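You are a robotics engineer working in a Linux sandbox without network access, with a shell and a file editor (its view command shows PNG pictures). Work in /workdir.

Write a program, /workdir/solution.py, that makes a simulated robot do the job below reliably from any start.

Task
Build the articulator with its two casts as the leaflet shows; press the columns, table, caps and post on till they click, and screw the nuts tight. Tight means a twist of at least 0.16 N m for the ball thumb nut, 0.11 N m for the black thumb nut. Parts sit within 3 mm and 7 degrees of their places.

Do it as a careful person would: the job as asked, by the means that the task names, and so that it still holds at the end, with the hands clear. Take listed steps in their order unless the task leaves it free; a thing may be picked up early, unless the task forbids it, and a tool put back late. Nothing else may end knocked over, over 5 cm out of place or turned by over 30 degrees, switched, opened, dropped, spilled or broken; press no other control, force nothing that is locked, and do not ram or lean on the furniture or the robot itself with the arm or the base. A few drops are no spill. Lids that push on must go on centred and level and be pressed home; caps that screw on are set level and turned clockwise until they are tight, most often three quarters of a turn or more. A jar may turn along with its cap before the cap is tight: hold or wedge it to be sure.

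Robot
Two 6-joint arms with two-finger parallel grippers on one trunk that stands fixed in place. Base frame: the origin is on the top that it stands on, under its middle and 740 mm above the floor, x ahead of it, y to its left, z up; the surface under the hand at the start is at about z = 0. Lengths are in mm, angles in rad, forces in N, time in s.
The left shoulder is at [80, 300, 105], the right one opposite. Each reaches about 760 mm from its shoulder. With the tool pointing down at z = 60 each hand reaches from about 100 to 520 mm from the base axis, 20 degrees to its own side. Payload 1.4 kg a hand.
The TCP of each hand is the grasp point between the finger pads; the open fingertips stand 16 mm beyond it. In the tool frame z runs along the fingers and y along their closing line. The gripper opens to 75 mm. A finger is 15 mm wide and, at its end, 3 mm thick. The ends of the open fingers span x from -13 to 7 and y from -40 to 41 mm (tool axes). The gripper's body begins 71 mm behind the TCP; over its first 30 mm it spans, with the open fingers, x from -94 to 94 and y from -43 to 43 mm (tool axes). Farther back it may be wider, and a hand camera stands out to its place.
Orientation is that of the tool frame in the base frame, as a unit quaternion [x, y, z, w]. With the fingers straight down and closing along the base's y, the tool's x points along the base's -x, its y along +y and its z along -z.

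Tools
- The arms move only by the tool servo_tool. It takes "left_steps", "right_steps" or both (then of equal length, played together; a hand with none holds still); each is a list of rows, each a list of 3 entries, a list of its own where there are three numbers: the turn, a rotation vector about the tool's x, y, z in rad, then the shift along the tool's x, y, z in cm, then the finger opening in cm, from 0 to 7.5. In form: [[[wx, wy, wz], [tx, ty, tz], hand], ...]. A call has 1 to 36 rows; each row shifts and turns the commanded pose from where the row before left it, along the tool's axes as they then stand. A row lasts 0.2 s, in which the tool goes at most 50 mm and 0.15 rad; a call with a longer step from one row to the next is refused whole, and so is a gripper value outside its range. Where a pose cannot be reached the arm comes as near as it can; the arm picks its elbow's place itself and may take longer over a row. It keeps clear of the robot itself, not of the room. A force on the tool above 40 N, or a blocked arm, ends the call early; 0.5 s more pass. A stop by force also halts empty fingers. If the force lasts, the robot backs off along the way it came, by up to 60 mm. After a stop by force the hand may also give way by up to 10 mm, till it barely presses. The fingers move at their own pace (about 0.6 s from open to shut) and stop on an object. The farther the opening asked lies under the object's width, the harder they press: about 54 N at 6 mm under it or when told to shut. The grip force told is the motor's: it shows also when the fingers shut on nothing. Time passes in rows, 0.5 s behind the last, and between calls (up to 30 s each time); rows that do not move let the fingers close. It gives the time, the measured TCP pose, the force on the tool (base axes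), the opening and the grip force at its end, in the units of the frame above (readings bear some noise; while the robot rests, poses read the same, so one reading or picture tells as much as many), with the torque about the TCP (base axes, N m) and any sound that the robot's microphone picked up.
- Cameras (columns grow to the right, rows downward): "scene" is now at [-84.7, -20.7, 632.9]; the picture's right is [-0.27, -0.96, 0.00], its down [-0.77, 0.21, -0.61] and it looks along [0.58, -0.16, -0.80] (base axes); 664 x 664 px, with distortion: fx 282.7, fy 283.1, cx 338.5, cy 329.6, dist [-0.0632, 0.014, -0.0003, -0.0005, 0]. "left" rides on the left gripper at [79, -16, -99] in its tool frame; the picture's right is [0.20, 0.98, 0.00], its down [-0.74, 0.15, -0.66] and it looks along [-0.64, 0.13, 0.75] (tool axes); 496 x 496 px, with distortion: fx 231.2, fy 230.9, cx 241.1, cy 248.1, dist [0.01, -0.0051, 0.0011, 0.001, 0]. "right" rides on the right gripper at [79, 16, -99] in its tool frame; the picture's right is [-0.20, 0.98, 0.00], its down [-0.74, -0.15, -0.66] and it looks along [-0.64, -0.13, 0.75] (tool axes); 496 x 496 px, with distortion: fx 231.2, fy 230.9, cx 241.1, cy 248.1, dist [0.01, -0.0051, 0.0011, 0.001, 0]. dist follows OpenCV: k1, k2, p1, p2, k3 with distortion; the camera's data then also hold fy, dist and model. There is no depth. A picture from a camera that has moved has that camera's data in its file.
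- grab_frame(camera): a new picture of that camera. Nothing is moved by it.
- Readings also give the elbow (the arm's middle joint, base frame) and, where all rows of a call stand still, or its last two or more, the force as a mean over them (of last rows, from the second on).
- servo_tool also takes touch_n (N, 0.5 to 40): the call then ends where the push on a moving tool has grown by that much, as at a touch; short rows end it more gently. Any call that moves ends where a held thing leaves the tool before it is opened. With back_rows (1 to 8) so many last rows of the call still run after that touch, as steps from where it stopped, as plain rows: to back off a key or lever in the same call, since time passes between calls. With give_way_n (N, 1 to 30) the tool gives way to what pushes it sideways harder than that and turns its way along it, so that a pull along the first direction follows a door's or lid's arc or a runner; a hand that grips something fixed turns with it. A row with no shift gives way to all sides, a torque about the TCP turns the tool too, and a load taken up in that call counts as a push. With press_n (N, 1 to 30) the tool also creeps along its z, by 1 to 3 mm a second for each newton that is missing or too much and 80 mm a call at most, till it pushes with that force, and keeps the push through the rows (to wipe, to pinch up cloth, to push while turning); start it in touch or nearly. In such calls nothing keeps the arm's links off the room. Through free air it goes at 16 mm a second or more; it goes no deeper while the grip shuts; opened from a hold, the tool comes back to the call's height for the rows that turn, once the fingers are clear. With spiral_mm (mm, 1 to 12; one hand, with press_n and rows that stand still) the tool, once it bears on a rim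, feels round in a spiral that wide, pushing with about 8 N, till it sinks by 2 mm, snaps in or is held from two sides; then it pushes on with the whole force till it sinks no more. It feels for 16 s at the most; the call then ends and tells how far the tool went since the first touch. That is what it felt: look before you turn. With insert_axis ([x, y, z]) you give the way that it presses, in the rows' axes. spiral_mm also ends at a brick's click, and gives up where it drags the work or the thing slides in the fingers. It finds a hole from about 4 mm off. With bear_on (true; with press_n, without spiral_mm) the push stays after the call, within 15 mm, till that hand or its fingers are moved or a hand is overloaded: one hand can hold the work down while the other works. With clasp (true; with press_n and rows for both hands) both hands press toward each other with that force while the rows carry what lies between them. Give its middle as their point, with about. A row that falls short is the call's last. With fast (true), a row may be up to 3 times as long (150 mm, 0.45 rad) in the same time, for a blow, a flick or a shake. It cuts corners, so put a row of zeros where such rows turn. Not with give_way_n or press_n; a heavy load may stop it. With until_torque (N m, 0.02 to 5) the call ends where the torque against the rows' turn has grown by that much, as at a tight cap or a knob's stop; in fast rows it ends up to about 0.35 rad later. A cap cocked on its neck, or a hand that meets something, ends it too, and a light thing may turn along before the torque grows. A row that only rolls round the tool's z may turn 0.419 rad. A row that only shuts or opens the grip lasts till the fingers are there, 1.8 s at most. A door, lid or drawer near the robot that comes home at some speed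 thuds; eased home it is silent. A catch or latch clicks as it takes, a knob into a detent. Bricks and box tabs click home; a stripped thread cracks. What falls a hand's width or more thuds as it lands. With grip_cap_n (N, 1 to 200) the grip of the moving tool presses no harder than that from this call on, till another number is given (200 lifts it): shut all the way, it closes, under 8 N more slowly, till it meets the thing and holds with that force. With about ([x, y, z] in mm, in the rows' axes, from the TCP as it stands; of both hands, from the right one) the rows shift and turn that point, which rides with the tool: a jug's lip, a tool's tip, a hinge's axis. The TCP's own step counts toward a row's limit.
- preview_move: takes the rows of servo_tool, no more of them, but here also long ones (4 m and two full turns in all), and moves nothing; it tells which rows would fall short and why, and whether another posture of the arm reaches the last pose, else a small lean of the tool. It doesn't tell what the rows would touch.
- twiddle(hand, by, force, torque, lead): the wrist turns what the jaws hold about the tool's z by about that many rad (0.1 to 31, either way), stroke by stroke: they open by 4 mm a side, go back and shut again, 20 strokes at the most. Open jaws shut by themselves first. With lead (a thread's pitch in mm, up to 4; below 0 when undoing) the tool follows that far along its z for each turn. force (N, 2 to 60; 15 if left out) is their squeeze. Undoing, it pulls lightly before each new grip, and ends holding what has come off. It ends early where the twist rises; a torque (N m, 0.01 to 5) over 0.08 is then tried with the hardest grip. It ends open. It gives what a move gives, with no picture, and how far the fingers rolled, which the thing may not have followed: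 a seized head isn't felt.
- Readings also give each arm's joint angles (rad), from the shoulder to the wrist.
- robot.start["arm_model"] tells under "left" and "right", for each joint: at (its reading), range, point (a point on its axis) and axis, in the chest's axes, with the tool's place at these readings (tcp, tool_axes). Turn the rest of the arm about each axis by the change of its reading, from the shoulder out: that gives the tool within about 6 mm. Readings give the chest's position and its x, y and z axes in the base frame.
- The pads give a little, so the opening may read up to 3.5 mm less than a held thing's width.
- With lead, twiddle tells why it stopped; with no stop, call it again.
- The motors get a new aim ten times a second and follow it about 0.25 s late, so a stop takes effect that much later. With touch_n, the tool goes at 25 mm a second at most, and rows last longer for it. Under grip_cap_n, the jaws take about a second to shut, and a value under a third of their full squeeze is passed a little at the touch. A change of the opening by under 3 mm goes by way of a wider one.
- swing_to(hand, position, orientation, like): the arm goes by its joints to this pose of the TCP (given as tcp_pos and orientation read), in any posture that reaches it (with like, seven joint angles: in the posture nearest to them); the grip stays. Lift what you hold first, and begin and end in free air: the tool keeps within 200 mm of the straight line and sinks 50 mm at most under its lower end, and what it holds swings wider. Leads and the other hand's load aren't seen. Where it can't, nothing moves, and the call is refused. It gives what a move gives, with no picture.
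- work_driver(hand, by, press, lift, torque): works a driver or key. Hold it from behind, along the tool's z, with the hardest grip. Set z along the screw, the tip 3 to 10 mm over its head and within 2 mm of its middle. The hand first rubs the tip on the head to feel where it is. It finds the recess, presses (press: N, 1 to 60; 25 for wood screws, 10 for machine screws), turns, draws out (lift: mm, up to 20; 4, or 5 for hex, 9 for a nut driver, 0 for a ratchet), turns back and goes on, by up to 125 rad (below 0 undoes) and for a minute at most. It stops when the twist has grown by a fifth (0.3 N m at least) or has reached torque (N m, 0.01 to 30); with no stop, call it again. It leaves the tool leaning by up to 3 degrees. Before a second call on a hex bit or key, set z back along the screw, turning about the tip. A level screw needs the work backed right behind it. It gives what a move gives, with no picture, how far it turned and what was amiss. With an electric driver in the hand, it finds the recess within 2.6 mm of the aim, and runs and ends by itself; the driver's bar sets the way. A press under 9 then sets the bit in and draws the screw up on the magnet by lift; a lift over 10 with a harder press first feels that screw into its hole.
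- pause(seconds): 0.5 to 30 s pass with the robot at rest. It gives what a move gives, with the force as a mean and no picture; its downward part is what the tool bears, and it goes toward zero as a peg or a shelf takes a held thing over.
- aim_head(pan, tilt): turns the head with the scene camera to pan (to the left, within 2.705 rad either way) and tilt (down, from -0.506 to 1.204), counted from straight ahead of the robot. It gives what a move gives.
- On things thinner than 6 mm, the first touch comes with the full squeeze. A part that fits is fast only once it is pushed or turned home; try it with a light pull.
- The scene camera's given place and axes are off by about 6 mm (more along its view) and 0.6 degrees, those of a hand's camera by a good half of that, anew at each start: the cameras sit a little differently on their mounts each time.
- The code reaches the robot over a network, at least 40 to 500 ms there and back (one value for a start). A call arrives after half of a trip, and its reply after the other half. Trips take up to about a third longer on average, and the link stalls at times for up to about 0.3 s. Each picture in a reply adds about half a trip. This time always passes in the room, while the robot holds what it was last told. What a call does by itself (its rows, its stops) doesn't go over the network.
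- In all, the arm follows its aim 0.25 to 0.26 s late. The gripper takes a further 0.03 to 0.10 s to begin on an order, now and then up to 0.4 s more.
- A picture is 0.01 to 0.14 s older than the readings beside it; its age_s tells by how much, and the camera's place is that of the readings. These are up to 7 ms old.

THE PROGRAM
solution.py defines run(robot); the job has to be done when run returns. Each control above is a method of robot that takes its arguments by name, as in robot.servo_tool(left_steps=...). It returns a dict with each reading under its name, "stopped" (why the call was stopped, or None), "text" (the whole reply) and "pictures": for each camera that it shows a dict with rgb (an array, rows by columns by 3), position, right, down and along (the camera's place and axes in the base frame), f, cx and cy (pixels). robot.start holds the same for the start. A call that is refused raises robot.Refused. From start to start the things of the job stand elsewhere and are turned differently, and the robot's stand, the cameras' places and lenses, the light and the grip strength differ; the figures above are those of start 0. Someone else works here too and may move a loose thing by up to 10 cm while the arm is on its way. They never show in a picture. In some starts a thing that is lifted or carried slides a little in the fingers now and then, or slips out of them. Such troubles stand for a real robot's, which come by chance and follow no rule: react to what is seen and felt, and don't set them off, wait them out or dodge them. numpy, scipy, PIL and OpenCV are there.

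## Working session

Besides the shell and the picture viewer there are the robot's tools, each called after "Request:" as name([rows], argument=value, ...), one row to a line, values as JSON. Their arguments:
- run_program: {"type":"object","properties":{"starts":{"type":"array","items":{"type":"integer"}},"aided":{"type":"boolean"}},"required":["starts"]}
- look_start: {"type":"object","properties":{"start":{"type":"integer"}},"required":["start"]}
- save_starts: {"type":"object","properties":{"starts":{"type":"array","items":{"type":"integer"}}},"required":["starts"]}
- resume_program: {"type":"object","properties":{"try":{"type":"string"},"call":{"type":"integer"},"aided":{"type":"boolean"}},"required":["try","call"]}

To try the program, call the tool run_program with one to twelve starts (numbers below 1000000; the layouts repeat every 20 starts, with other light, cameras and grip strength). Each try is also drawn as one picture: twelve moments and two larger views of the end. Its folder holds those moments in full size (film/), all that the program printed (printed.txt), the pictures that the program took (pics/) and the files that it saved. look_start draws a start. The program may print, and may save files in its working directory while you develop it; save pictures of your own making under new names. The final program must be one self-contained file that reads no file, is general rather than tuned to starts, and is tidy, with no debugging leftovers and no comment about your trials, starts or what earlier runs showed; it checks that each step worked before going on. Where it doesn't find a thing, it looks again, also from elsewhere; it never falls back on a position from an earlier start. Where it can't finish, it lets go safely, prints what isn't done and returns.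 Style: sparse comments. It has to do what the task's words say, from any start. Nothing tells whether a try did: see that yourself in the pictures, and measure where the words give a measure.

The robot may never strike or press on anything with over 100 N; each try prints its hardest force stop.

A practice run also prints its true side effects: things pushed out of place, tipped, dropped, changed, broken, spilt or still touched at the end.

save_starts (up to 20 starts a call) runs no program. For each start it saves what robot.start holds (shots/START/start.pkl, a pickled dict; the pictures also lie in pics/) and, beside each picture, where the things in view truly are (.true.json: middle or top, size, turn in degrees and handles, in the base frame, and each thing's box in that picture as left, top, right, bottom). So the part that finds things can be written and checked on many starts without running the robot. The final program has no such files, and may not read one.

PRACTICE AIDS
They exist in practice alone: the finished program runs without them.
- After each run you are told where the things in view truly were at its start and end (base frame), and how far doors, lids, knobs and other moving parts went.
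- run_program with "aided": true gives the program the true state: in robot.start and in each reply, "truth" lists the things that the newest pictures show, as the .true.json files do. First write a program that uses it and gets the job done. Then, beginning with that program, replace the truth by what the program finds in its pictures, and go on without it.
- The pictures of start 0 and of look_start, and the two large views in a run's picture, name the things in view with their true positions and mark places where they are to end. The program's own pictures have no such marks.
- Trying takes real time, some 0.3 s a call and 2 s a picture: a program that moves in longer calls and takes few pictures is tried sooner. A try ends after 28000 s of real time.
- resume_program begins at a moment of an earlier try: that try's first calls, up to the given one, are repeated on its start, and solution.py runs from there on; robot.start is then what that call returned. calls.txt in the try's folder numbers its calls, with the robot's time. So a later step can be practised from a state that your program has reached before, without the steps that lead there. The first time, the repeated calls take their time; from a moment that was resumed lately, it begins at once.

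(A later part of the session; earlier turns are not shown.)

```bash
cd /workdir; cat src/g_arms.py src/h_plan.py src/i_eyes.py
```

```text
# ---------------------------------------------------------------- moving

DOWN = np.diag([-1., 1., -1.])
MAST = (np.zeros(3), np.array([-30., 0, 600]), 45)


class Trouble(Exception):
    """A step did not work."""


def pointing(yaw, pitch):
    """Tool axes with the fingers pitched forward from straight down."""
    return rot(UP * yaw) @ rot((0, -pitch, 0)) @ DOWN


def raised(T, height):
    return pose(T[:3, 3] + height * UP, T[:3, :3])


def above(world, hand, T, height, near=None):
    """The joint readings for a pose over T, pitched forward as far as the arm needs for that height."""
    chain = world.chains[hand]
    side = cross(unit((T[:3, 3] - chain.point[0]) * (1, 1, 0)), UP)
    for pitch in np.arange(0, 1, .06):
        q = world.joints(hand, nudge(T, np.r_[height * UP, pitch * side]), near)
        if chain.room(q) > .04:
            return q
    return None


def from_rod(points, rod):
    a, b, radius = rod
    share = np.clip((points - a) @ (b - a) / ((b - a) @ (b - a)), 0, 1)
    return np.linalg.norm(points - a - share[:, None] * (b - a), axis=1).min(initial=1e3) - radius


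class Space:
    """What a hand and its load have to keep clear of: the things, the robot, and all that lies behind the board."""
    FAR = 30.

    def __init__(self, world, hand, gap, load=None, without=(), alone=False, floor=0.):
        self.world, self.hand, self.floor = world, hand, floor
        self.bodies = [(hand_shape(hand, round(gap)), np.eye(4))]
        if load:
            self.bodies.append((world.shape(load), world.relative(load, hand)[0]))
        self.corners = np.concatenate([carry(T, shape.cloud[::3]) for shape, T in self.bodies[1:]] + [self.bodies[0][0].corners])
        self.things = [(world.shape(n), world.at(n)) for n in world.things() if n not in ('board', load, *without)]
        self.cloud = np.concatenate([np.empty((0, 3))] + [carry(T, shape.cloud) for shape, T in self.things])
        self.sparse = self.cloud[thinned(self.cloud, 12)]
        self.rods = [MAST, world.rods(hand)[0]]
        if not alone:
            other = HANDS[hand == 'left']
            self.rods += world.rods(other) + [(*carry(world.at(other), [(0, 0, -30), (0, 0, -110)]), 100)]
        self.board = world.at('board') if world.known('board') else None

    def clearance(self, q):
        T, joints = self.world.tool(self.hand, q)
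        corners = carry(T, self.corners)
        least = min(from_rod(corners, rod) for rod in self.rods)
        for a, b in ((2, 3), (3, 5)):
            least = min(least, from_rod(self.sparse, (joints[a], joints[b], 50)))
        if self.board is not None:
            on_board = carry(inv(self.board), corners)
            least = min(least, on_board[:, 2].min() - self.floor, BOARD.high[0] + 45 - (on_board[:, 0] * np.sign(self.board[0, 0])).max())
        for shape, local in self.bodies:
            least = shape.distance(carry(inv(T @ local), self.cloud), min(least, self.FAR))
        for shape, place in self.things if least < 6 else ():
            least = shape.distance(carry(inv(place), corners), least)
        return least

    def walk(self, nodes, ends):
        """Joint readings along straight legs with their clearances; None if they come too near something."""
        path, first, last = [(nodes[0], ends[0])], *(self.world.tool(self.hand, q)[0][:3, 3] for q in (nodes[0], nodes[-1]))
        for a, b in zip(nodes, nodes[1:]):
            done = 0
            while done < 1:
                T, J, _ = self.world.chains[self.hand].forward(path[-1][0])
                rate = J @ (b - a)
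                step = np.clip(4 + 1.2 * path[-1][1], 6, 40)
                done = min(1, done + 1 / max(norm(rate[:3]) / step, norm(rate[3:]) / min(step / 120, .135), 1e-6))
                q = a + (b - a) * done
                here, clear = self.world.tool(self.hand, q)[0][:3, 3], self.clearance(q)
                if clear < min(14, ends[0] - 1 + .15 * norm(here - first), ends[1] - 1 + .15 * norm(here - last)):
                    return None
                path.append((q, clear))
        return [q for q, _ in path[1:]]

    def route(self, start, goal):
        """A free way between two postures: straight, else over raised poses, else by chance."""
        world, hand, chance = self.world, self.hand, np.random.default_rng(0)
        ends, heights = [self.clearance(q) for q in (start, goal)], (0, 25, 50, 90, 140)
        out, back = ([[]] + [[above(world, hand, world.tool(hand, q)[0], h, q) for h in sorted({25, top})] for top in heights[1:]]
                     for q in (start, goal))
        ways = [out[i] + back[k][::-1] for i, k in sorted(product(range(5), repeat=2), key=sum)]
        for _ in range(100):
            jitter = [q + chance.normal(size=6) * (.15, .25, .25, .3, .1, .2) - .25 * np.eye(6)[1] for q in (start, goal)]
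            ways.append(out[chance.integers(2)] + jitter + back[chance.integers(2)])
        for vias in ways:
            if all(world.chains[hand].room(q) > .03 for q in vias):
                path = self.walk([start, *vias, goal], ends)
                if path is not None:
                    return path
        raise Trouble(f'no free way for the {hand} hand')


class Arms:
    """Moves the hands to true poses, and keeps track of the commanded ones."""

    def __init__(self, robot, world):
        self.robot, self.world, self.aim = robot, world, dict(world.read)
        self.opening, self.load = dict.fromkeys(HANDS, 75.), dict.fromkeys(HANDS)

    def play(self, hand, path, free=True, **options):
        """Runs rows through the joint readings of path. In free air the next move starts from the readings."""
        poses = [self.aim[hand]] + [self.world.chains[hand].forward(q)[0] for q in path]
        rows = []
        for step in [inv(a) @ b for a, b in zip(poses, poses[1:])] or [np.eye(4)]:
            count = int(max(norm(step[:3, 3]) / 49, norm(rotvec(step)) / .148)) + 1
            turn, shift = rotvec(step) / count, step[:3, 3] / count / 10
            rows += [[turn.tolist(), (rot(-turn * k) @ shift).tolist(), self.opening[hand] / 10] for k in range(count)]
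        for i in range(0, len(rows), 36):
            reply = self.robot.servo_tool(**{hand + '_steps': rows[i:i + 36]}, **options)
            self.world.sense(reply)
            if reply['stopped']:
                break
        self.aim[hand] = self.world.read[hand] if free or reply['stopped'] or 'out of reach' in reply['text'] else poses[-1]
        if self.load[hand] and self.world.gap[hand] < min(grip.width for grip in PARTS[self.load[hand]].grips) - 6:
            name, self.load[hand] = self.load[hand], None
            self.world.forget(name)
            raise Trouble(f'the {name} slipped out of the {hand} hand')
        return reply

    def grip(self, hand, opening, **options):
        self.opening[hand] = float(np.clip(opening, 0, 75))
        return self.play(hand, [], False, **options)

    def trace(self, hand, poses, step):
        """Joint readings along straight lines from the commanded pose through true poses."""
        world = self.world
        q = world.chains[hand].solve(self.aim[hand], world.q[hand])
        path = [world.q[hand] if q is None else q]
        for start, goal in zip([world.tool(hand, path[0])[0], *poses], poses):
            way = between(start, goal)
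            count = int(max(norm(way[:3]), 130 * norm(way[3:])) / step) + 1
            for k in range(count):
                path.append(world.joints(hand, nudge(start, way * (k + 1) / count), path[-1]))
                if world.chains[hand].room(path[-1]) < -.01:
                    raise Trouble(f'out of reach of the {hand} hand')
        return path[1:]

    def line(self, hand, *poses, step=12., **options):
        return self.play(hand, self.trace(hand, poses, step), **options)

    def lift(self, hand, height):
        q = above(self.world, hand, self.world.at(hand), height, self.world.q[hand])
        if q is not None:
            self.line(hand, self.world.tool(hand, q)[0], step=8)

    def travel(self, hand, goal, opening=None, floor=0.):
        """Goes round whatever is in the way to the joint readings goal."""
        if goal is None:
            raise Trouble(f'out of reach of the {hand} hand')
        if opening is not None:
            self.opening[hand] = float(opening)
        for _ in range(3):
            space = Space(self.world, hand, max(self.world.gap[hand], self.opening[hand]), self.load[hand], floor=floor)
            if not self.play(hand, space.route(self.world.q[hand], goal))['stopped']:
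                return
        raise Trouble(f'the {hand} hand is blocked')

    def park(self, hand, floor=0.):
        """Draws a hand back to its own side."""
        goal = np.array([-.35, -.15, 1.6, 1.3, np.pi / 2, 0])
        if abs(self.world.q[hand] - goal).max() > .1:
            self.travel(hand, goal, floor=floor)


# ---------------------------------------------------------------- choosing grips

Stance = namedtuple('Stance', 'cost pose q')
Plan = namedtuple('Plan', 'cost hand grip grasp pick place')
HOVER = 40.


def grasp(grip, way, pitch):
    """The hand's pose in a part's frame."""
    R, x = pointing(way - np.pi / 2, pitch), 3.5 * np.sin(pitch)
    return pose((grip.x, grip.y, grip.low + (6.2 - x) * abs(np.sin(pitch))) - R @ (x, 0, 16.3), R)


def alike(T, turns):
    """The poses in which a part looks as it does at T."""
    return [T @ flat(yaw=2 * np.pi * k / (turns or 24)) for k in range(turns or 24)]


def nearest(T, turns, like):
    """Of the poses in which a part looks as it does at T, the one nearest to like."""
    yaw = yaw_of(inv(T) @ like)
    return T @ flat(yaw=np.round(yaw * turns / (2 * np.pi)) * 2 * np.pi / turns if turns else yaw)


def stance(space, poses, rise, limit):
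    """The cheapest of the hand's poses that is free and in reach, also when raised by rise."""
    world, hand, found, best = space.world, space.hand, [], None
    chain = world.chains[hand]
    for T in poses:
        q = world.joints(hand, T)
        high = world.joints(hand, raised(T, rise), q) if chain.room(q) > .06 else None
        if chain.room(high) > .03:
            room = min(chain.room(q), chain.room(high))
            found.append((2 * max(.2 - room, 0) + .08 * q[5] ** 2 + .15 * (q[4] - np.pi / 2) ** 2 + max(1.1 - q[2], 0), T, q, high))
    for cost, T, q, high in sorted(found, key=lambda f: f[0]):
        if cost >= limit:
            break
        if space.clearance(q) > .8:
            clear = min(space.clearance(world.joints(hand, raised(T, h), q)) for h in (7, (7 + rise) / 2, rise))
            cost += .06 * max(8 - clear, 0) + .3 * max(3 - clear, 0)
            if clear > 1.2 and cost < limit:
                best, limit = Stance(cost, T, q), cost
    return best


def plan_move(world, name, source, target, rises, upright=False):
    """The best hand and grip for taking a part from one pose to another, or None."""
    part, best, limit = PARTS[name], None, 9.
    moved = norm(source[:3, 3] - world.at(name)[:3, 3]) > 1
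    for pitch in np.radians([0] if upright else [0, 8, 16, 24, 32, 40, 48, 56, -8]):
        for hand, grip in product(HANDS, part.grips) if .9 * abs(pitch) < limit else ():
            taking = Space(world, hand, min(grip.width + 14, 75), without=[name] * moved, alone=True)
            leaving = Space(world, hand, min(grip.width + 8, 75), without=[name], alone=True)
            for way in [np.pi / 2] if grip.way is None else [grip.way, grip.way + np.pi]:
                G, cost = grasp(grip, way, pitch), .9 * abs(pitch) + .15 * part.grips.index(grip)
                place = stance(leaving, [T @ G for T in alike(target, part.turns)], rises[1], limit - cost)
                pick = place and stance(taking, [T @ G for T in alike(source, part.turns)], rises[0], limit - cost - place.cost)
                if pick:
                    best = Plan(cost + place.cost + pick.cost, hand, grip, G, pick, place)
                    limit = best.cost
    return best


def free_spots(world, name):
    """Empty places on the board, the nearest to the base first."""
    board = world.at('board')
    cloud = np.concatenate([carry(world.at(n), world.shape(n).cloud[::3]) for n in world.things() if n not in ('board', name)])
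    spots = [board @ flat(x, y) for x, y in product(range(-120, 121, 20), range(-320, 321, 20))]
    spots = [T for T in spots if np.linalg.norm(cloud[:, :2] - T[:2, 3], axis=1).min() > world.shape(name).radius + 20]
    return sorted(spots, key=lambda T: norm(T[:3, 3] - world.at('base')[:3, 3]))


# ---------------------------------------------------------------- looking

TWINS = ['incisal table', 'black nut']
STATIONS = [(-75, -250), (-75, -70), (-75, 90), (-75, 260), (35, -140), (35, -300), (35, 20), (35, 200)]


class Eyes:
    """Keeps the world up to date from pictures."""

    def __init__(self, robot, world, arms):
        self.robot, self.world, self.arms, self.fast = robot, world, arms, set()

    def missing(self):
        return [name for name in SHAPES if not self.world.nodes[name].known]

    def look(self, camera, unsure=()):
        """Takes a picture and fits it. Unsure things are fitted after the rest; what is not there is marked missing."""
        world, held = self.world, self.arms.load.get(camera)
        view = View(world, camera, self.robot.grab_frame(camera=camera)['pictures'][camera])
        if view.hand and world.gap[camera] > 45 and not held and world.doubt(view.camera, camera)[:3].max() > .25:
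            view.best_fit([camera])
        apart = [kin for name in [*unsure, *filter(None, self.arms.load.values())] for kin in world.family(name)]
        view.matches = view.best_fit([name for name in world.things() if name not in apart])
        view.balance()
        if held:
            view.matches.update(view.best_fit([held]))
        if view.quality(view.matches) > .6:
            poor = [name for name, match in view.matches.items() if telling(match) and not matched(match)]
            for name in [*unsure, *poor]:
                if world.known(name) and name not in ('board', held, *self.fast):
                    self.check(view, name, name in poor)
        return view

    def check(self, view, name, moved):
        world, before = self.world, self.world.save()
        if moved:
            world.loosen(name, spread(2.5, 1.5 * (world.nodes[name].parent != 'board'), .04 * (name in PINS), .05 * bool(TURNS[name])))
        view.matches.update(view.best_fit(world.family(name)))
        if not matched(view.matches.get(name)):
            world.restore(before)
            if telling(view.matches.get(name)) and view.hand:
                for lost in TWINS if name in TWINS else [name]:
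                    if lost == name or world.nodes[lost].parent == 'board':
                        world.forget(lost)
                self.find(view, self.missing())

    def find(self, view, names, beyond=False):
        """Things of a clear colour go first, so that they are not taken for the grey ones."""
        for name in sorted(names, key=lambda n: (n != 'base', n in PINS, SHAPES[n].colour in ('white', 'steel'), -SHAPES[n].radius * (n not in PINS))):
            if name in self.missing():
                view.find([n for n in TWINS if n in self.missing()] if name in TWINS else [name], beyond)

    def survey(self, x, y):
        """Looks over the board from high above a place on it."""
        world, arms = self.world, self.arms
        board = nearest(world.at('board'), 2, np.eye(4))
        spot, floor = carry(board, (x, y, 0)), max(SHAPES[name].high[2] for name in self.missing())
        hand = HANDS[int(spot[1] < 0)]
        out = spot - world.chains[hand].point[0]
        arms.park(HANDS[hand == 'left'], floor)
        arms.travel(hand, above(world, hand, pose(spot, pointing(.6 * np.arctan2(out[1], out[0]), 0)), max(floor + 36, 130)), 75, floor)
        return self.look(hand)

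    def overview(self):
        for hand in HANDS:
            self.arms.park(hand, max([SHAPES[name].high[2] for name in self.missing()], default=0))
        return self.look('scene')

    def discover(self):
        """Finds the board and the coloured things from the head, and the rest from the hands."""
        for pan, tilt in ((None, None), (0, 1.05), (-.3, 1.15)):
            if pan is not None:
                self.world.sense(self.robot.aim_head(pan=pan, tilt=tilt))
                self.world.nodes['scene'].known = False
            view = self.overview()
            if view.find_board() and view.find_board() and matched(view.best_fit(['board']).get('board')):
                self.find(view, [n for n in self.missing() if n == 'base' or n not in PINS and SHAPES[n].colour not in ('white', 'steel', 'black')])
                self.world.loosen_alone('board', spread(3, 1, 0, .01))
                for name in self.world.family('board')[1:]:
                    self.world.loosen(name, spread(1.5, 0, 0, .03 * bool(TURNS[name])))
                return self.search(False)
            self.world.nodes['board'].known = False
        raise Trouble('the board was not found')

    def search(self, from_head=True):
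        """Looks for what is missing: from the head, then from the hands, at last also beside the board."""
        if self.missing() and from_head:
            self.find(self.overview(), self.missing())
        for beyond, station in product((False, True), STATIONS):
            if self.missing():
                self.find(self.survey(*station), self.missing(), beyond)
        if self.missing():
            raise Trouble('not found: ' + ', '.join(self.missing()))
```

```bash
cd /workdir; cat src/j_job.py; cat dev/m4.py dev/wrap.py dev/build.py dev/lg.sh
```

```text
# ---------------------------------------------------------------- the job

class Job:
    def __init__(self, robot):
        self.robot, self.world = robot, World(robot.start, SHAPES)
        self.arms = Arms(robot, self.world)
        self.eyes = Eyes(robot, self.world, self.arms)

    def begin(self):
        world, arms = self.world, self.arms
        for hand in HANDS:
            View(world, hand, self.robot.start['pictures'][hand]).best_fit([hand])
            arms.play(hand, [world.q[hand] - np.eye(6)[1] * lift for lift in (.03, .08, .16, .25)])
        self.eyes.discover()

    def seat_of(self, name):
        return self.world.at(PARTS[name].on) @ pose(PARTS[name].seat)

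    def miss(self, name, target=None):
        """How far a part is from its seat, or from another target."""
        T = self.world.at(name)
        return between(nearest(self.seat_of(name) if target is None else target, PARTS[name].turns, T), T)

    def on_peg(self, name):
        if not (self.world.known(name) and self.world.known(PARTS[name].on)):
            return False
        off = self.miss(name)
        return norm(off[:2]) < 2.5 and off[2] < PARTS[name].depth and norm(off[3:]) < .1

    def in_place(self, name):
        if PARTS[name].joint in ('click', 'screw'):
            return name in self.eyes.fast
        return self.on_peg(name) and self.miss(name)[2] < 5

    def plan(self, name, source, target):
        part = PARTS[name]
        return plan_move(self.world, name, source, target, (42 if part.joint == 'pin' else 15, part.depth + 8))

    def reach(self, name, hand, grip, G, like):
        """Brings the open fingers round a part by sight."""
        world, arms, part = self.world, self.arms, PARTS[name]
        arms.park(HANDS[hand == 'left'])

        def goal():
            if not world.known(name) or norm(world.at(name)[:3, 3] - (like @ inv(G))[:3, 3]) > 12:
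                raise Trouble(f'the {name} is not where it was')
            return nearest(world.at(name), part.turns, like @ inv(G)) @ G

        clear = part.shape.high[2] - grip.low
        arms.travel(hand, above(world, hand, goal(), max(clear + 12, HOVER)), min(grip.width + 14, 75))
        world.loosen(name, spread(1, 0, 0, .03 * bool(part.turns)) * (world.nodes[name].parent == 'board'))
        if not matched(self.eyes.look(hand, [name]).matches.get(name)) and world.known(name):
            world.forget(name)
        arms.line(hand, raised(goal(), min(clear + 3, 15)), raised(goal(), 5))
        self.eyes.look(hand)
        arms.line(hand, goal(), step=3)

    def take(self, name, plan):
        world, arms, hand = self.world, self.arms, plan.hand
        self.reach(name, hand, plan.grip, plan.grasp, plan.pick.pose)
        arms.grip(hand, 0)
        if not -4.5 < world.gap[hand] - plan.grip.width < 2:
            world.loosen(name, spread(4, 0, 0, .1 * bool(TURNS[name])))
            raise Trouble(f'missed the {name}')
        self.hold(name, plan)
        arms.lift(hand, 42 if PARTS[name].joint == 'pin' else 15)

    def hold(self, name, plan):
        """The fingers have centred the part and squared it to their pads."""
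        world, hand = self.world, plan.hand
        world.attach(name, hand)
        local = world.nodes[name].local
        G = inv(nearest(inv(plan.grasp), PARTS[name].turns, local))
        off = between(inv(G), local)
        centre = np.array([plan.grip.x, plan.grip.y, (plan.grip.low + plan.grip.high) / 2])
        local = pose(local[:3, 3], rot((0, off[4], 0)) @ G[:3, :3].T)
        local[:3, 3] += carry(world.nodes[name].local, centre) * (1, 0, 1) - carry(local, centre)
        world.put(name, hand, local, np.zeros(6))
        world.loosen(name, (1, .3, .7, .01, .03, .01 * bool(PARTS[name].turns)), centre)
        self.arms.load[hand] = name

    def carrying(self, hand, name, target, like):
        """The hand's pose that brings the held part to target."""
        local = self.world.relative(name, hand)[0]
        return nearest(target, PARTS[name].turns, like @ local) @ inv(local)

    def align(self, hand, name, target, like, height):
        """Brings the held part down to a height over its target by sight. Coming from above keeps the friction the same."""
        world, arms = self.world, self.arms
        arms.travel(hand, above(world, hand, self.carrying(hand, name, target(), like), height + 12))
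        world.loosen(name, (1, .1, 1, .002, .03, .002))
        self.eyes.look(hand)
        for again in range(3):
            goal = self.carrying(hand, name, target(), like)
            arms.line(hand, *[raised(goal, height + 6)] * bool(again), raised(goal, height), step=6)
            self.eyes.look(hand)
            off = self.miss(name, raised(target(), height))
            print('  off', off[:3].round(2), np.degrees(off[3:]).round(2), 'in hand', world.nodes[name].local[:3, 3], np.degrees(tilt_of(world.nodes[name].local)).round(1))
            if norm(off[:2]) < 3.5 and off[2] > -4 and norm(off[3:]) < .04:
                return

    def release(self, hand, name, parent, grip):
        world, arms = self.world, self.arms
        arms.load[hand] = None
        world.attach(name, parent)
        world.loosen(name, spread(.7, 1.5, .02, .02))
        arms.grip(hand, grip.width + 8)
        arms.lift(hand, PARTS[name].shape.high[2] - grip.low + 8)
        self.eyes.look(hand, [name])

    def set_down(self, name, plan, spot):
        arms, hand = self.arms, plan.hand
        self.align(hand, name, lambda: spot, plan.place.pose, 6)
        arms.line(hand, raised(self.carrying(hand, name, spot, plan.place.pose), -1), step=2, free=False)
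        self.release(hand, name, 'board', plan.grip)

    def down(self, hand):
        """The way straight down onto the base, in the rows' axes."""
        world = self.world
        q = world.joints(hand, nudge(world.at(hand), np.r_[-5 * world.at('base')[:3, 2], 0, 0, 0]), world.q[hand])
        return unit((inv(world.read[hand]) @ world.chains[hand].forward(q)[0])[:3, 3]).tolist()

    def fit(self, name, plan):
        world, arms, part, hand = self.world, self.arms, PARTS[name], plan.hand
        self.align(hand, name, lambda: self.seat_of(name), plan.place.pose, part.depth + 7)
        goal = self.carrying(hand, name, self.seat_of(name), plan.place.pose)
        reply = arms.line(hand, raised(goal, part.depth + 2), raised(goal, 2 if part.joint == 'screw' else -4), step=2.5, free=False, touch_n=14)
        print('  lowered', self.miss(name))
        world.loosen('base', spread(.3, 0, 0, .004))
        self.eyes.look(hand)
        print('  seen', self.miss(name))
        if part.joint == 'click' and 'heard' not in reply['text']:
            reply = arms.line(hand, raised(goal, -12), step=2, free=False)
            print('  pressed', self.miss(name))
        arms.line(hand, raised(goal, max(self.miss(name)[2], 0)), step=4, free=False)
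        self.release(hand, name, part.on, plan.grip)
        print('  ends', world.nodes[name].local[:3, 3], np.degrees(rotvec(world.nodes[name].local)))
        if part.joint == 'click' and 'heard' in reply['text']:
            self.fasten(name)

    def fasten(self, name):
        world, part = self.world, PARTS[name]
        world.put(name, part.on, pose(part.seat), spread(.15, .3, .003, 0))
        self.eyes.fast.add(name)

    def twisting(self, name):
        """The hand that can turn farthest about a nut, and its poses from the first to the last of a stroke."""
        world, grip, best = self.world, PARTS[name].grips[0], (None, [])
        for hand in HANDS:
            space, chain, run = Space(world, hand, grip.width + 12, without=[name], alone=True), world.chains[hand], []
            poses = [T @ grasp(grip, np.pi / 2, 0) for T in alike(world.at(name), 0)[::-1]]
            free = [chain.room(q) > .04 and space.clearance(q) > 1 for q in (world.joints(hand, T) for T in poses)]
            for T, ok in list(zip(poses, free)) * 2:
                run = run + [T] if ok else []
                best = (hand, run) if len(run) > len(best[1]) else best
        return best

    def add(self, name):
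        world = self.world
        if not (PARTS[name].joint == 'screw' and self.on_peg(name)):
            plan = self.plan(name, world.at(name), self.seat_of(name))
            for spot in free_spots(world, name)[:40] if plan is None else ():
                first = self.plan(name, spot, self.seat_of(name)) and self.plan(name, world.at(name), spot)
                if first:
                    self.take(name, first)
                    return self.set_down(name, first, spot)
            if plan is None:
                raise Trouble(f'no way to carry the {name}')
            self.take(name, plan)
            return self.fit(name, plan)
        self.screw(name)

    def recover(self):
        for hand in HANDS:
            if not self.arms.load[hand] and self.arms.opening[hand] == 0:
                self.arms.grip(hand, self.world.gap[hand] + 12)
                self.arms.lift(hand, 30)

    def work(self, names, troubles=4):
        while troubles:
            try:
                self.eyes.search()
                name = next((n for n in names if not self.in_place(n)), None)
                if name is None:
                    return
                print(name)
                self.add(name)
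            except Trouble as trouble:
                print(trouble)
                troubles -= 1
                self.recover()
def screw(self, n):
    w, A, E, robot = self.world, self.arms, self.eyes, self.robot
    h, run = self.twisting(n); grip = PARTS[n].grips[0]; G = grasp(grip, np.pi / 2, 0)
    print('  range', h, len(run), [round(np.degrees(wrap(yaw_of(T) + np.pi))) for T in (run[0], run[-1])])
    goal = lambda like: nearest(w.at(n), 0, like @ inv(G)) @ G
    def check():
        w.loosen(n, spread(.1, 1.5, .003, 0)); w.loosen('base', spread(1, 0, 0, .02)); E.look(h, [n]); state(self, n)
    if START % 2 == 0:
        self.reach(n, h, grip, G, run[len(run) // 2])
        for i in range(4):
            r = robot.twiddle(hand=h, by=6.28 * (1 + (i > 0)), force=15, torque=.2, lead=1.0); w.sense(r); A.aim[h] = w.read[h]; A.opening[h] = w.gap[h]
            check(); print('  hand in nut', (inv(w.at(n)) @ w.at(h))[:3, 3])
            A.line(h, goal(run[len(run) // 2]), step=18)
    else:
        run = run[max(len(run) // 2 - 5, 0):][:11]
        self.reach(n, h, grip, G, run[0])
        for i in range(12):
            A.grip(h, 0, grip_cap_n=25)
            poses = [raised(goal(T), -2) for T in run]
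            r = A.line(h, *poses, step=18, free=False, until_torque=.25)
            A.grip(h, grip.width + 10)
            A.line(h, *[goal(T) for T in run[::-1] if wrap(yaw_of(T) - yaw_of(w.at(h))) % (2 * np.pi) < 3], goal(run[0]), step=18)
            check()
            A.line(h, goal(run[0]))
    A.lift(h, 40)
    self.fasten(n)
Job.screw = screw
def run(robot):
    robot = Spy(robot)
    try:
        job = Job(robot); job.begin()
        job.work(list(PARTS)[:4] if START < 6 else list(PARTS)[5:11])
        snapshot(job)
    except Exception:
        print(traceback.format_exc())


# ================================================================ DEV ONLY
import pickle, os, time, sys, traceback, builtins, glob
from PIL import Image, ImageDraw
np.set_printoptions(precision=2, suppress=True, linewidth=200)
LOG = open('log.txt', 'w', buffering=1)
def log(*a): builtins.print(*a, file=LOG)
def print(*a):
    log(*a)
    if not str(a[0]).startswith(' '): builtins.print(*a)
def short(k):
    out = {}
    for a, v in k.items():
        if a.endswith('_steps'):
            out[a[0]] = f"{len(v)}rows {np.round(10 * np.sum([r[1] for r in v], 0), 1)} {np.round(np.sum([r[0] for r in v], 0), 2)} g{10 * v[-1][2]:.0f}"
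        else: out[a] = np.round(v, 2).tolist() if isinstance(v, (list, float)) else v
    return ' '.join(f'{a}={v}' for a, v in out.items())
class Spy:
    def __init__(s, robot):
        s.r, s.start, s.Refused, s.n, s.f = robot, robot.start, robot.Refused, 0, open('calls.pkl', 'wb')
        pickle.dump(robot.start, s.f)
    def __getattr__(s, name):
        def call(**k):
            s.n += 1
            try: r = getattr(s.r, name)(**k)
            except s.Refused as e:
                log(s.n, name, short(k), 'REFUSED', e); pickle.dump((name, k, None), s.f); raise
            pickle.dump((name, k, dict(r)), s.f); s.f.flush()
            if name != 'grab_frame':
                h = k.get('hand') or ('left' if 'left_steps' in k else 'right')
                extra = [l for l in r['text'].split('\n') if l.strip() and not l.startswith(('left_', 'right_', 'chest', 'head', 'time')) and 'joints allow' not in l]
                log(s.n, f"t{r['time']:.0f}", '' if name == 'servo_tool' else name, short(k), '->', r[h + '_tcp_pos'], 'F', r[h + '_force'], 'M', r[h + '_moment'], 'gap', r[h + '_finger_gap'], r[h + '_gripper_force'], *extra)
            return r
        return call
def overlay(view, S=2, gamma=.75, text=''):
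    w = view.world; im = cv2.resize((255 * (view.picture.rgb / 255.) ** gamma).astype(np.uint8), None, fx=S, fy=S, interpolation=cv2.INTER_CUBIC)
    for n, (i, _, _) in (view.visible(w.things()) if w.things() else {}).items():
        e = view.edges(w.shape(n), w.relative(n, view.camera)[0], i)
        for p in (e.pixel + .5) * S - .5: cv2.circle(im, (int(round(p[0])), int(round(p[1]))), 0, (0, 255, 255), -1)
    im = Image.fromarray(im); im = im.rotate(180) if view.hand else im
    ImageDraw.Draw(im).text((5, im.height - 14), text, fill=(255, 255, 0))
    return im
_look = Eyes.look
def look(self, camera, *a, **k):
    t = time.process_time(); v = _look(self, camera, *a, **k); n = self.robot.n
    focus = [x for x in [*(a[0] if a else ()), self.arms.load.get(camera)] if x]
    log(n, 'LOOK', camera, f'{time.process_time() - t:.1f}s all {weighted(v.matches.values()):.2f}', {x: np.round(m, 2).tolist() for x, m in v.matches.items() if x in focus or not matched(m)})
    os.makedirs('ov', exist_ok=True); overlay(v, text=f'{n} {camera} {focus}').save(f'ov/{n:04d}.jpg', quality=88)
    return v
Eyes.look = look
TRUE = {'base': (310, -85), 'red column': (420, 155), 'blue column': (420, 220), 'cross bar': (230, 55), 'left ball nut': (360, 155), 'right ball nut': (360, 220), 'incisal table': (300, 155), 'black nut': (405, -50),
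 'left teal cap': (240, 160), 'right teal cap': (240, 220), 'red cap': (405, -110), 'post': (300, 220), 'green plate': (225, -200), 'lower cast': (230, -297), 'upper cast': (230, -394), 'wax bite': (327, 60), 'orange plate': (320, -240), 'upper frame': (430, -360),
 'left lock pin': (415, -170), 'right lock pin': (415, -210), 'incisal pin': (415, -250), 'rack': (415, -210)}
def prior(w):
    w.put('board', None, flat(305, -85, 8), spread(.3, .05, .0003, .001))
    for n, (x, y) in TRUE.items():
        w.put(n, None, flat(x, y, 8), spread(.5, .05, .04 if 'pin' in n else .001, .005)); w.attach(n, 'board')
def snapshot(job):
    shapes = {n: x.shape for n, x in job.world.nodes.items()}
    for x in job.world.nodes.values(): x.shape = None
    def plain(o): return {k: v for k, v in vars(o).items() if k not in ('robot', 'world', 'arms', 'eyes')}
    w = dict(vars(job.world)); w['nodes'] = {n: vars(x) for n, x in w['nodes'].items()}; w['chains'] = {n: vars(x) for n, x in w['chains'].items()}
    os.makedirs('snap', exist_ok=True)
    pickle.dump((w, plain(job.arms), plain(job.eyes), plain(job), job.robot.n), open(f'snap/{job.robot.n:04d}.pkl', 'wb'))
    for n, x in job.world.nodes.items(): x.shape = shapes[n]
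    log('SNAP', job.robot.n)
def revive(robot, path):
    w, arms, eyes, rest, robot.n = pickle.load(open(path, 'rb'))
    def make(cls, d):
        o = cls.__new__(cls); vars(o).update(d); return o
    w['nodes'] = {n: make(Node, dict(d, shape=SHAPES.get(n))) for n, d in w['nodes'].items()}; w['chains'] = {n: make(Chain, d) for n, d in w['chains'].items()}; w['located'] = {}
    world = make(World, w); A = Arms(robot, world); vars(A).update(arms); E = Eyes(robot, world, A); vars(E).update(eyes)
    return make(Job, dict(rest, robot=robot, world=world, arms=A, eyes=E))
START = int(os.getcwd().rsplit('start', 1)[1]) if 'start' in os.getcwd() else -1
_add = Job.add
def add(self, name):
    snapshot(self); self.tries = getattr(self, 'tries', {}); self.tries[name] = self.tries.get(name, 0) + 1
    if self.tries[name] > 4: raise RuntimeError('too many tries')
    return _add(self, name)
Job.add = add
_plan = Job.plan
def plan(self, name, *a):
    t = time.process_time(); p = _plan(self, name, *a)
    log(f'  plan {time.process_time() - t:.1f}s', p and f"{p.hand} c{p.cost:.2f} grip{PARTS[name].grips.index(p.grip)} pitch {np.degrees(np.arccos(-p.grasp[2,2])):.0f} yaws {np.degrees(wrap(yaw_of(p.pick.pose)+np.pi)):.0f} {np.degrees(wrap(yaw_of(p.place.pose)+np.pi)):.0f}")
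    return p
Job.plan = plan
_find = Eyes.find
def find(self, view, names, *a):
    t = time.process_time(); was = self.missing(); _find(self, view, names, *a); w = self.world
    if was:
        log(f'  FIND {time.process_time() - t:.1f}s', {n: (np.round(w.relative(n, 'board')[0][:2, 3] + (305, -85)).astype(int).tolist(), np.round(view.matches[n], 2).tolist()) for n in was if n not in self.missing()}, 'still', self.missing())
        overlay(view, text='find').save(f'ov/{self.robot.n:04d}f.jpg', quality=88)
Eyes.find = find
def state(job, n):
    w = job.world; B = w.relative('base', 'board')[0]
    print('  nut', w.nodes[n].local[:3, 3], 'base', B[:2, 3], np.degrees(yaw_of(B)).round(2))
import sys,glob
s=''.join(open(f).read() for f in sorted(glob.glob('/workdir/src/[a-z]_*.py')))
if len(sys.argv)>1: s+=open('/workdir/dev/wrap.py').read()+'\n'+open(sys.argv[1]).read()
open('/workdir/solution.py','w').write(s);compile(s,'solution.py','exec');print(len(s.split('\n')),'lines')
#!/bin/bash
# usage: lg.sh run [from-pattern] [to-pattern]
f=/workdir/runs/$1/log.txt
if [ -n "$2" ]; then sed -n "/^$2/,/^${3:-ZZZZ}/p" $f; else cat $f; fi | sed -E 's/  +/ /g; s/\[ /[/g; s/ \]/]/g; s/, /,/g; s/\[-?0\.0? -?0\.0? -?0\.0?\]/0/g' | cut -c1-${W:-260}
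```

```bash
cd /workdir; cat dev/lib.py dev/sim.py dev/t9.py dev/sheet.py; ls runs/012_start0 runs/010_start0
```

```text
import os;os.environ['OMP_NUM_THREADS']=os.environ['OPENBLAS_NUM_THREADS']='1'
import sys,glob,pickle,time,os,json
from PIL import Image,ImageDraw
for _f in sorted(glob.glob('/workdir/src/[a-z]_*.py')): exec(compile(open(_f).read(),_f,'exec'))
np.set_printoptions(precision=2,suppress=True,linewidth=170)
def tile(ims,cols,out='/workdir/pics/a.png'):
    w=max(i.width for i in ims);h=max(i.height for i in ims)
    W=Image.new('RGB',(w*cols,h*((len(ims)+cols-1)//cols)))
    for k,i in enumerate(ims): W.paste(i,(k%cols*w,k//cols*h))
    W.save(out)
def overlay(view,S=2,names=None,gamma=.75,text=''):
    w=view.world;im=cv2.resize((255*(view.picture.rgb/255.)**gamma).astype(np.uint8),None,fx=S,fy=S,interpolation=cv2.INTER_CUBIC)
    for group in ([w.things()]+([[view.hand]] if view.hand else []) if names is None else [names] if names else []):
        for n,(i,_,_) in view.visible(group).items():
            if len(i):
                e=view.edges(w.shape(n),w.relative(n,view.camera)[0],i)
                for p in (e.pixel+.5)*S-.5: cv2.circle(im,(int(round(p[0])),int(round(p[1]))),0,(0,255,255),-1)
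    im=Image.fromarray(im);im=im.rotate(180) if view.hand else im
    if text: ImageDraw.Draw(im).text((5,im.height-14),text,fill=(255,255,0))
    return im
TRUE={'base':(310,-85),'red column':(420,155),'blue column':(420,220),'cross bar':(230,55),'left ball nut':(360,155),'right ball nut':(360,220),'incisal table':(300,155),'black nut':(405,-50),
 'left teal cap':(240,160),'right teal cap':(240,220),'red cap':(405,-110),'post':(300,220),'green plate':(225,-200),'lower cast':(230,-297),'upper cast':(230,-394),'wax bite':(327,60),'orange plate':(320,-240),'upper frame':(430,-360),
 'left lock pin':(415,-170),'right lock pin':(415,-210),'incisal pin':(415,-250),'rack':(415,-210)}
def loadlog(run):
    L=pickle.load(open(f'/workdir/runs/{run}/log.pkl','rb'));return L['log'] if isinstance(L,dict) else L
def loadstart(s): return pickle.load(open(f'/workdir/shots/{s}/start.pkl','rb'))
def trueworld(st,sig=.3):
    w=World(st,SHAPES);w.put('board',None,flat(305,-85,8),spread(.3,.05,.0003,.001))
    for n,(x,y) in TRUE.items():
        w.put(n,None,flat(x,y,8),spread(sig,.05,.04 if 'pin' in n else .001,.003));w.attach(n,'board')
    return w
def calls(run):
    f=open(f'/workdir/runs/{run}/calls.pkl','rb');out=[]
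    while True:
        try: out.append(pickle.load(f))
        except EOFError: return out
def make(cls,d):
    o=cls.__new__(cls);vars(o).update(d);return o
def snapworld(run,n):
    w,arms,eyes,rest,k=pickle.load(open(f'/workdir/runs/{run}/snap/{n:04d}.pkl','rb'))
    w['nodes']={n:make(Node,dict(d,shape=SHAPES.get(n))) for n,d in w['nodes'].items()};st=pickle.load(open(f'/workdir/runs/{run}/calls.pkl','rb'));w['chains']={h:Chain(st['arm_model'][h],np.array(st['chest position'])) for h in HANDS} if 'arm_model' in st else {n:make(Chain,d) for n,d in w['chains'].items()};w['located']={}
    return make(World,w)
"""Offline smoke test: a kinematic robot without pictures (looks are skipped)."""
import sys,os;os.environ['OMP_NUM_THREADS']='1'
os.makedirs('/tmp/sim_start'+sys.argv[1],exist_ok=True);os.chdir('/tmp/sim_start'+sys.argv[1])
exec(compile(open('/workdir/solution.py').read(),'solution.py','exec'))
class Fake:
    class Refused(Exception): pass
    def __init__(s,st):
        s.start=st;s.r={k:v for k,v in st.items() if k!='pictures'};s.T={h:pose(st[h+'_tcp_pos'],Rotation.from_quat(st[h+'_orientation']).as_matrix()) for h in HANDS};s.t=0
        s.ch={h:Chain(st['arm_model'][h],np.array(st['chest position'])) for h in HANDS};s.q={h:np.array(st[h+'_joint angles'])[Chain.JOINTS] for h in HANDS}
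    def servo_tool(s,**k):
        for h in HANDS:
            rows=k.get(h+'_steps',[]);assert len(rows)<=36
            for w,t,g in rows:
                assert norm(w)<=.15 or k.get('fast') or (norm(t)==0 and w[0]==w[1]==0 and abs(w[2])<.419);assert norm(t)<=5
                s.T[h]=s.T[h]@pose(np.array(t)*10,rot(w));s.q[h]=s.ch[h].solve(s.T[h],s.q[h]);s.t+=.2
                assert s.ch[h].room(s.q[h])>-.02,s.q[h]
                s.r[h+'_finger_gap']=g*10 if g else WIDTH[0]
            q=np.insert(s.q[h],2,0);s.r.update({h+'_tcp_pos':s.T[h][:3,3].round(1).tolist(),h+'_orientation':Rotation.from_matrix(s.T[h][:3,:3]).as_quat().tolist(),h+'_joint angles':q.tolist()})
        s.t+=.7;return dict(s.r,time=s.t,stopped=None,text='heard: snap' if 'touch_n' in k else '')
    def twiddle(s,**k): return dict(s.r,time=s.t,stopped=None,text='')
WIDTH=[0]
_reach=Job.reach
def reach(self,name,hand,grip,*a,**k): WIDTH[0]=grip.width-1;return _reach(self,name,hand,grip,*a,**k)
Job.reach=reach
class V: pass
def nolook(self,camera,unsure=()):
    v=V();v.matches={n:Match(1,100,1,1) for n in SHAPES};return v
Eyes.look=nolook
Eyes.discover=lambda self:prior(self.world)
t0=time.time();F=Fake(pickle.load(open(f'/workdir/shots/{sys.argv[1]}/start.pkl','rb')));run(F);builtins.print('cpu',round(time.time()-t0),'sim',round(F.t))
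from lib import *
GROUPS=[['base'],['red column'],['blue column'],['rack'],['green plate'],['orange plate'],['lower cast'],['wax bite'],['left teal cap'],['right teal cap'],['red cap'],['left ball nut'],['right ball nut']]
print({n:str(s.colour) for n,s in SHAPES.items()})
for s in eval(sys.argv[1]):
    st=loadstart(s);w=World(st,SHAPES);v=View(w,'scene',st['pictures']['scene']);t=time.time();ts=[]
    ok=v.find_board() and v.find_board();b0=w.at('board')[:3,3].round();m=v.best_fit(['board']);ts.append(round(time.time()-t,1))
    for g in GROUPS:
        t0=time.time();v.find(g);ts.append(round(time.time()-t0,1))
    out=[]
    B=flat(305,-85,8)@inv(w.at('board'))
    for n in sum(GROUPS,[]):
        if not w.nodes[n].known: out.append(n+' --');continue
        T=B@w.at(n);e=min(norm(T[:2,3]-TRUE[m]) for m in TRUE if m.split()[-2:]==n.split()[-2:]);y=np.degrees(wrap(yaw_of(T)*TURNS[n])/max(TURNS[n],1))
        if e>4 or abs(y)>6: out.append(f'{n} {e:.0f}mm {y:.0f}d {np.round(v.matches[n],2)}')
    print(s,b0,w.at('board')[:3,3].round(),np.round(m['board'],2),round(time.time()-t),out[:4])
print(ts)
import sys,glob
from PIL import Image, ImageDraw
def sheet(fs,out,cols=4,size=496,rot=True):
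    rows=(len(fs)+cols-1)//cols
    W=Image.new('RGB',(cols*size,rows*size))
    for i,f in enumerate(fs):
        im=Image.open(f).convert('RGB')
        if rot and 'scene' not in f: im=im.rotate(180)
        im=im.resize((size,size),Image.LANCZOS); ImageDraw.Draw(im).text((5,5),f.split('/')[-1],fill=(255,255,0))
        W.paste(im,((i%cols)*size,(i//cols)*size))
    W.save(out)
if __name__=='__main__':
    sheet(sys.argv[3:],'/workdir/pics/a.png',int(sys.argv[1]),int(sys.argv[2]))
runs/010_start0:
calls.pkl
calls.txt
film
film.png
log.txt
ov
pics
printed.txt
snap
solution.py

runs/012_start0:
calls.pkl
calls.txt
film
film.png
log.txt
pics
printed.txt
solution.py
```

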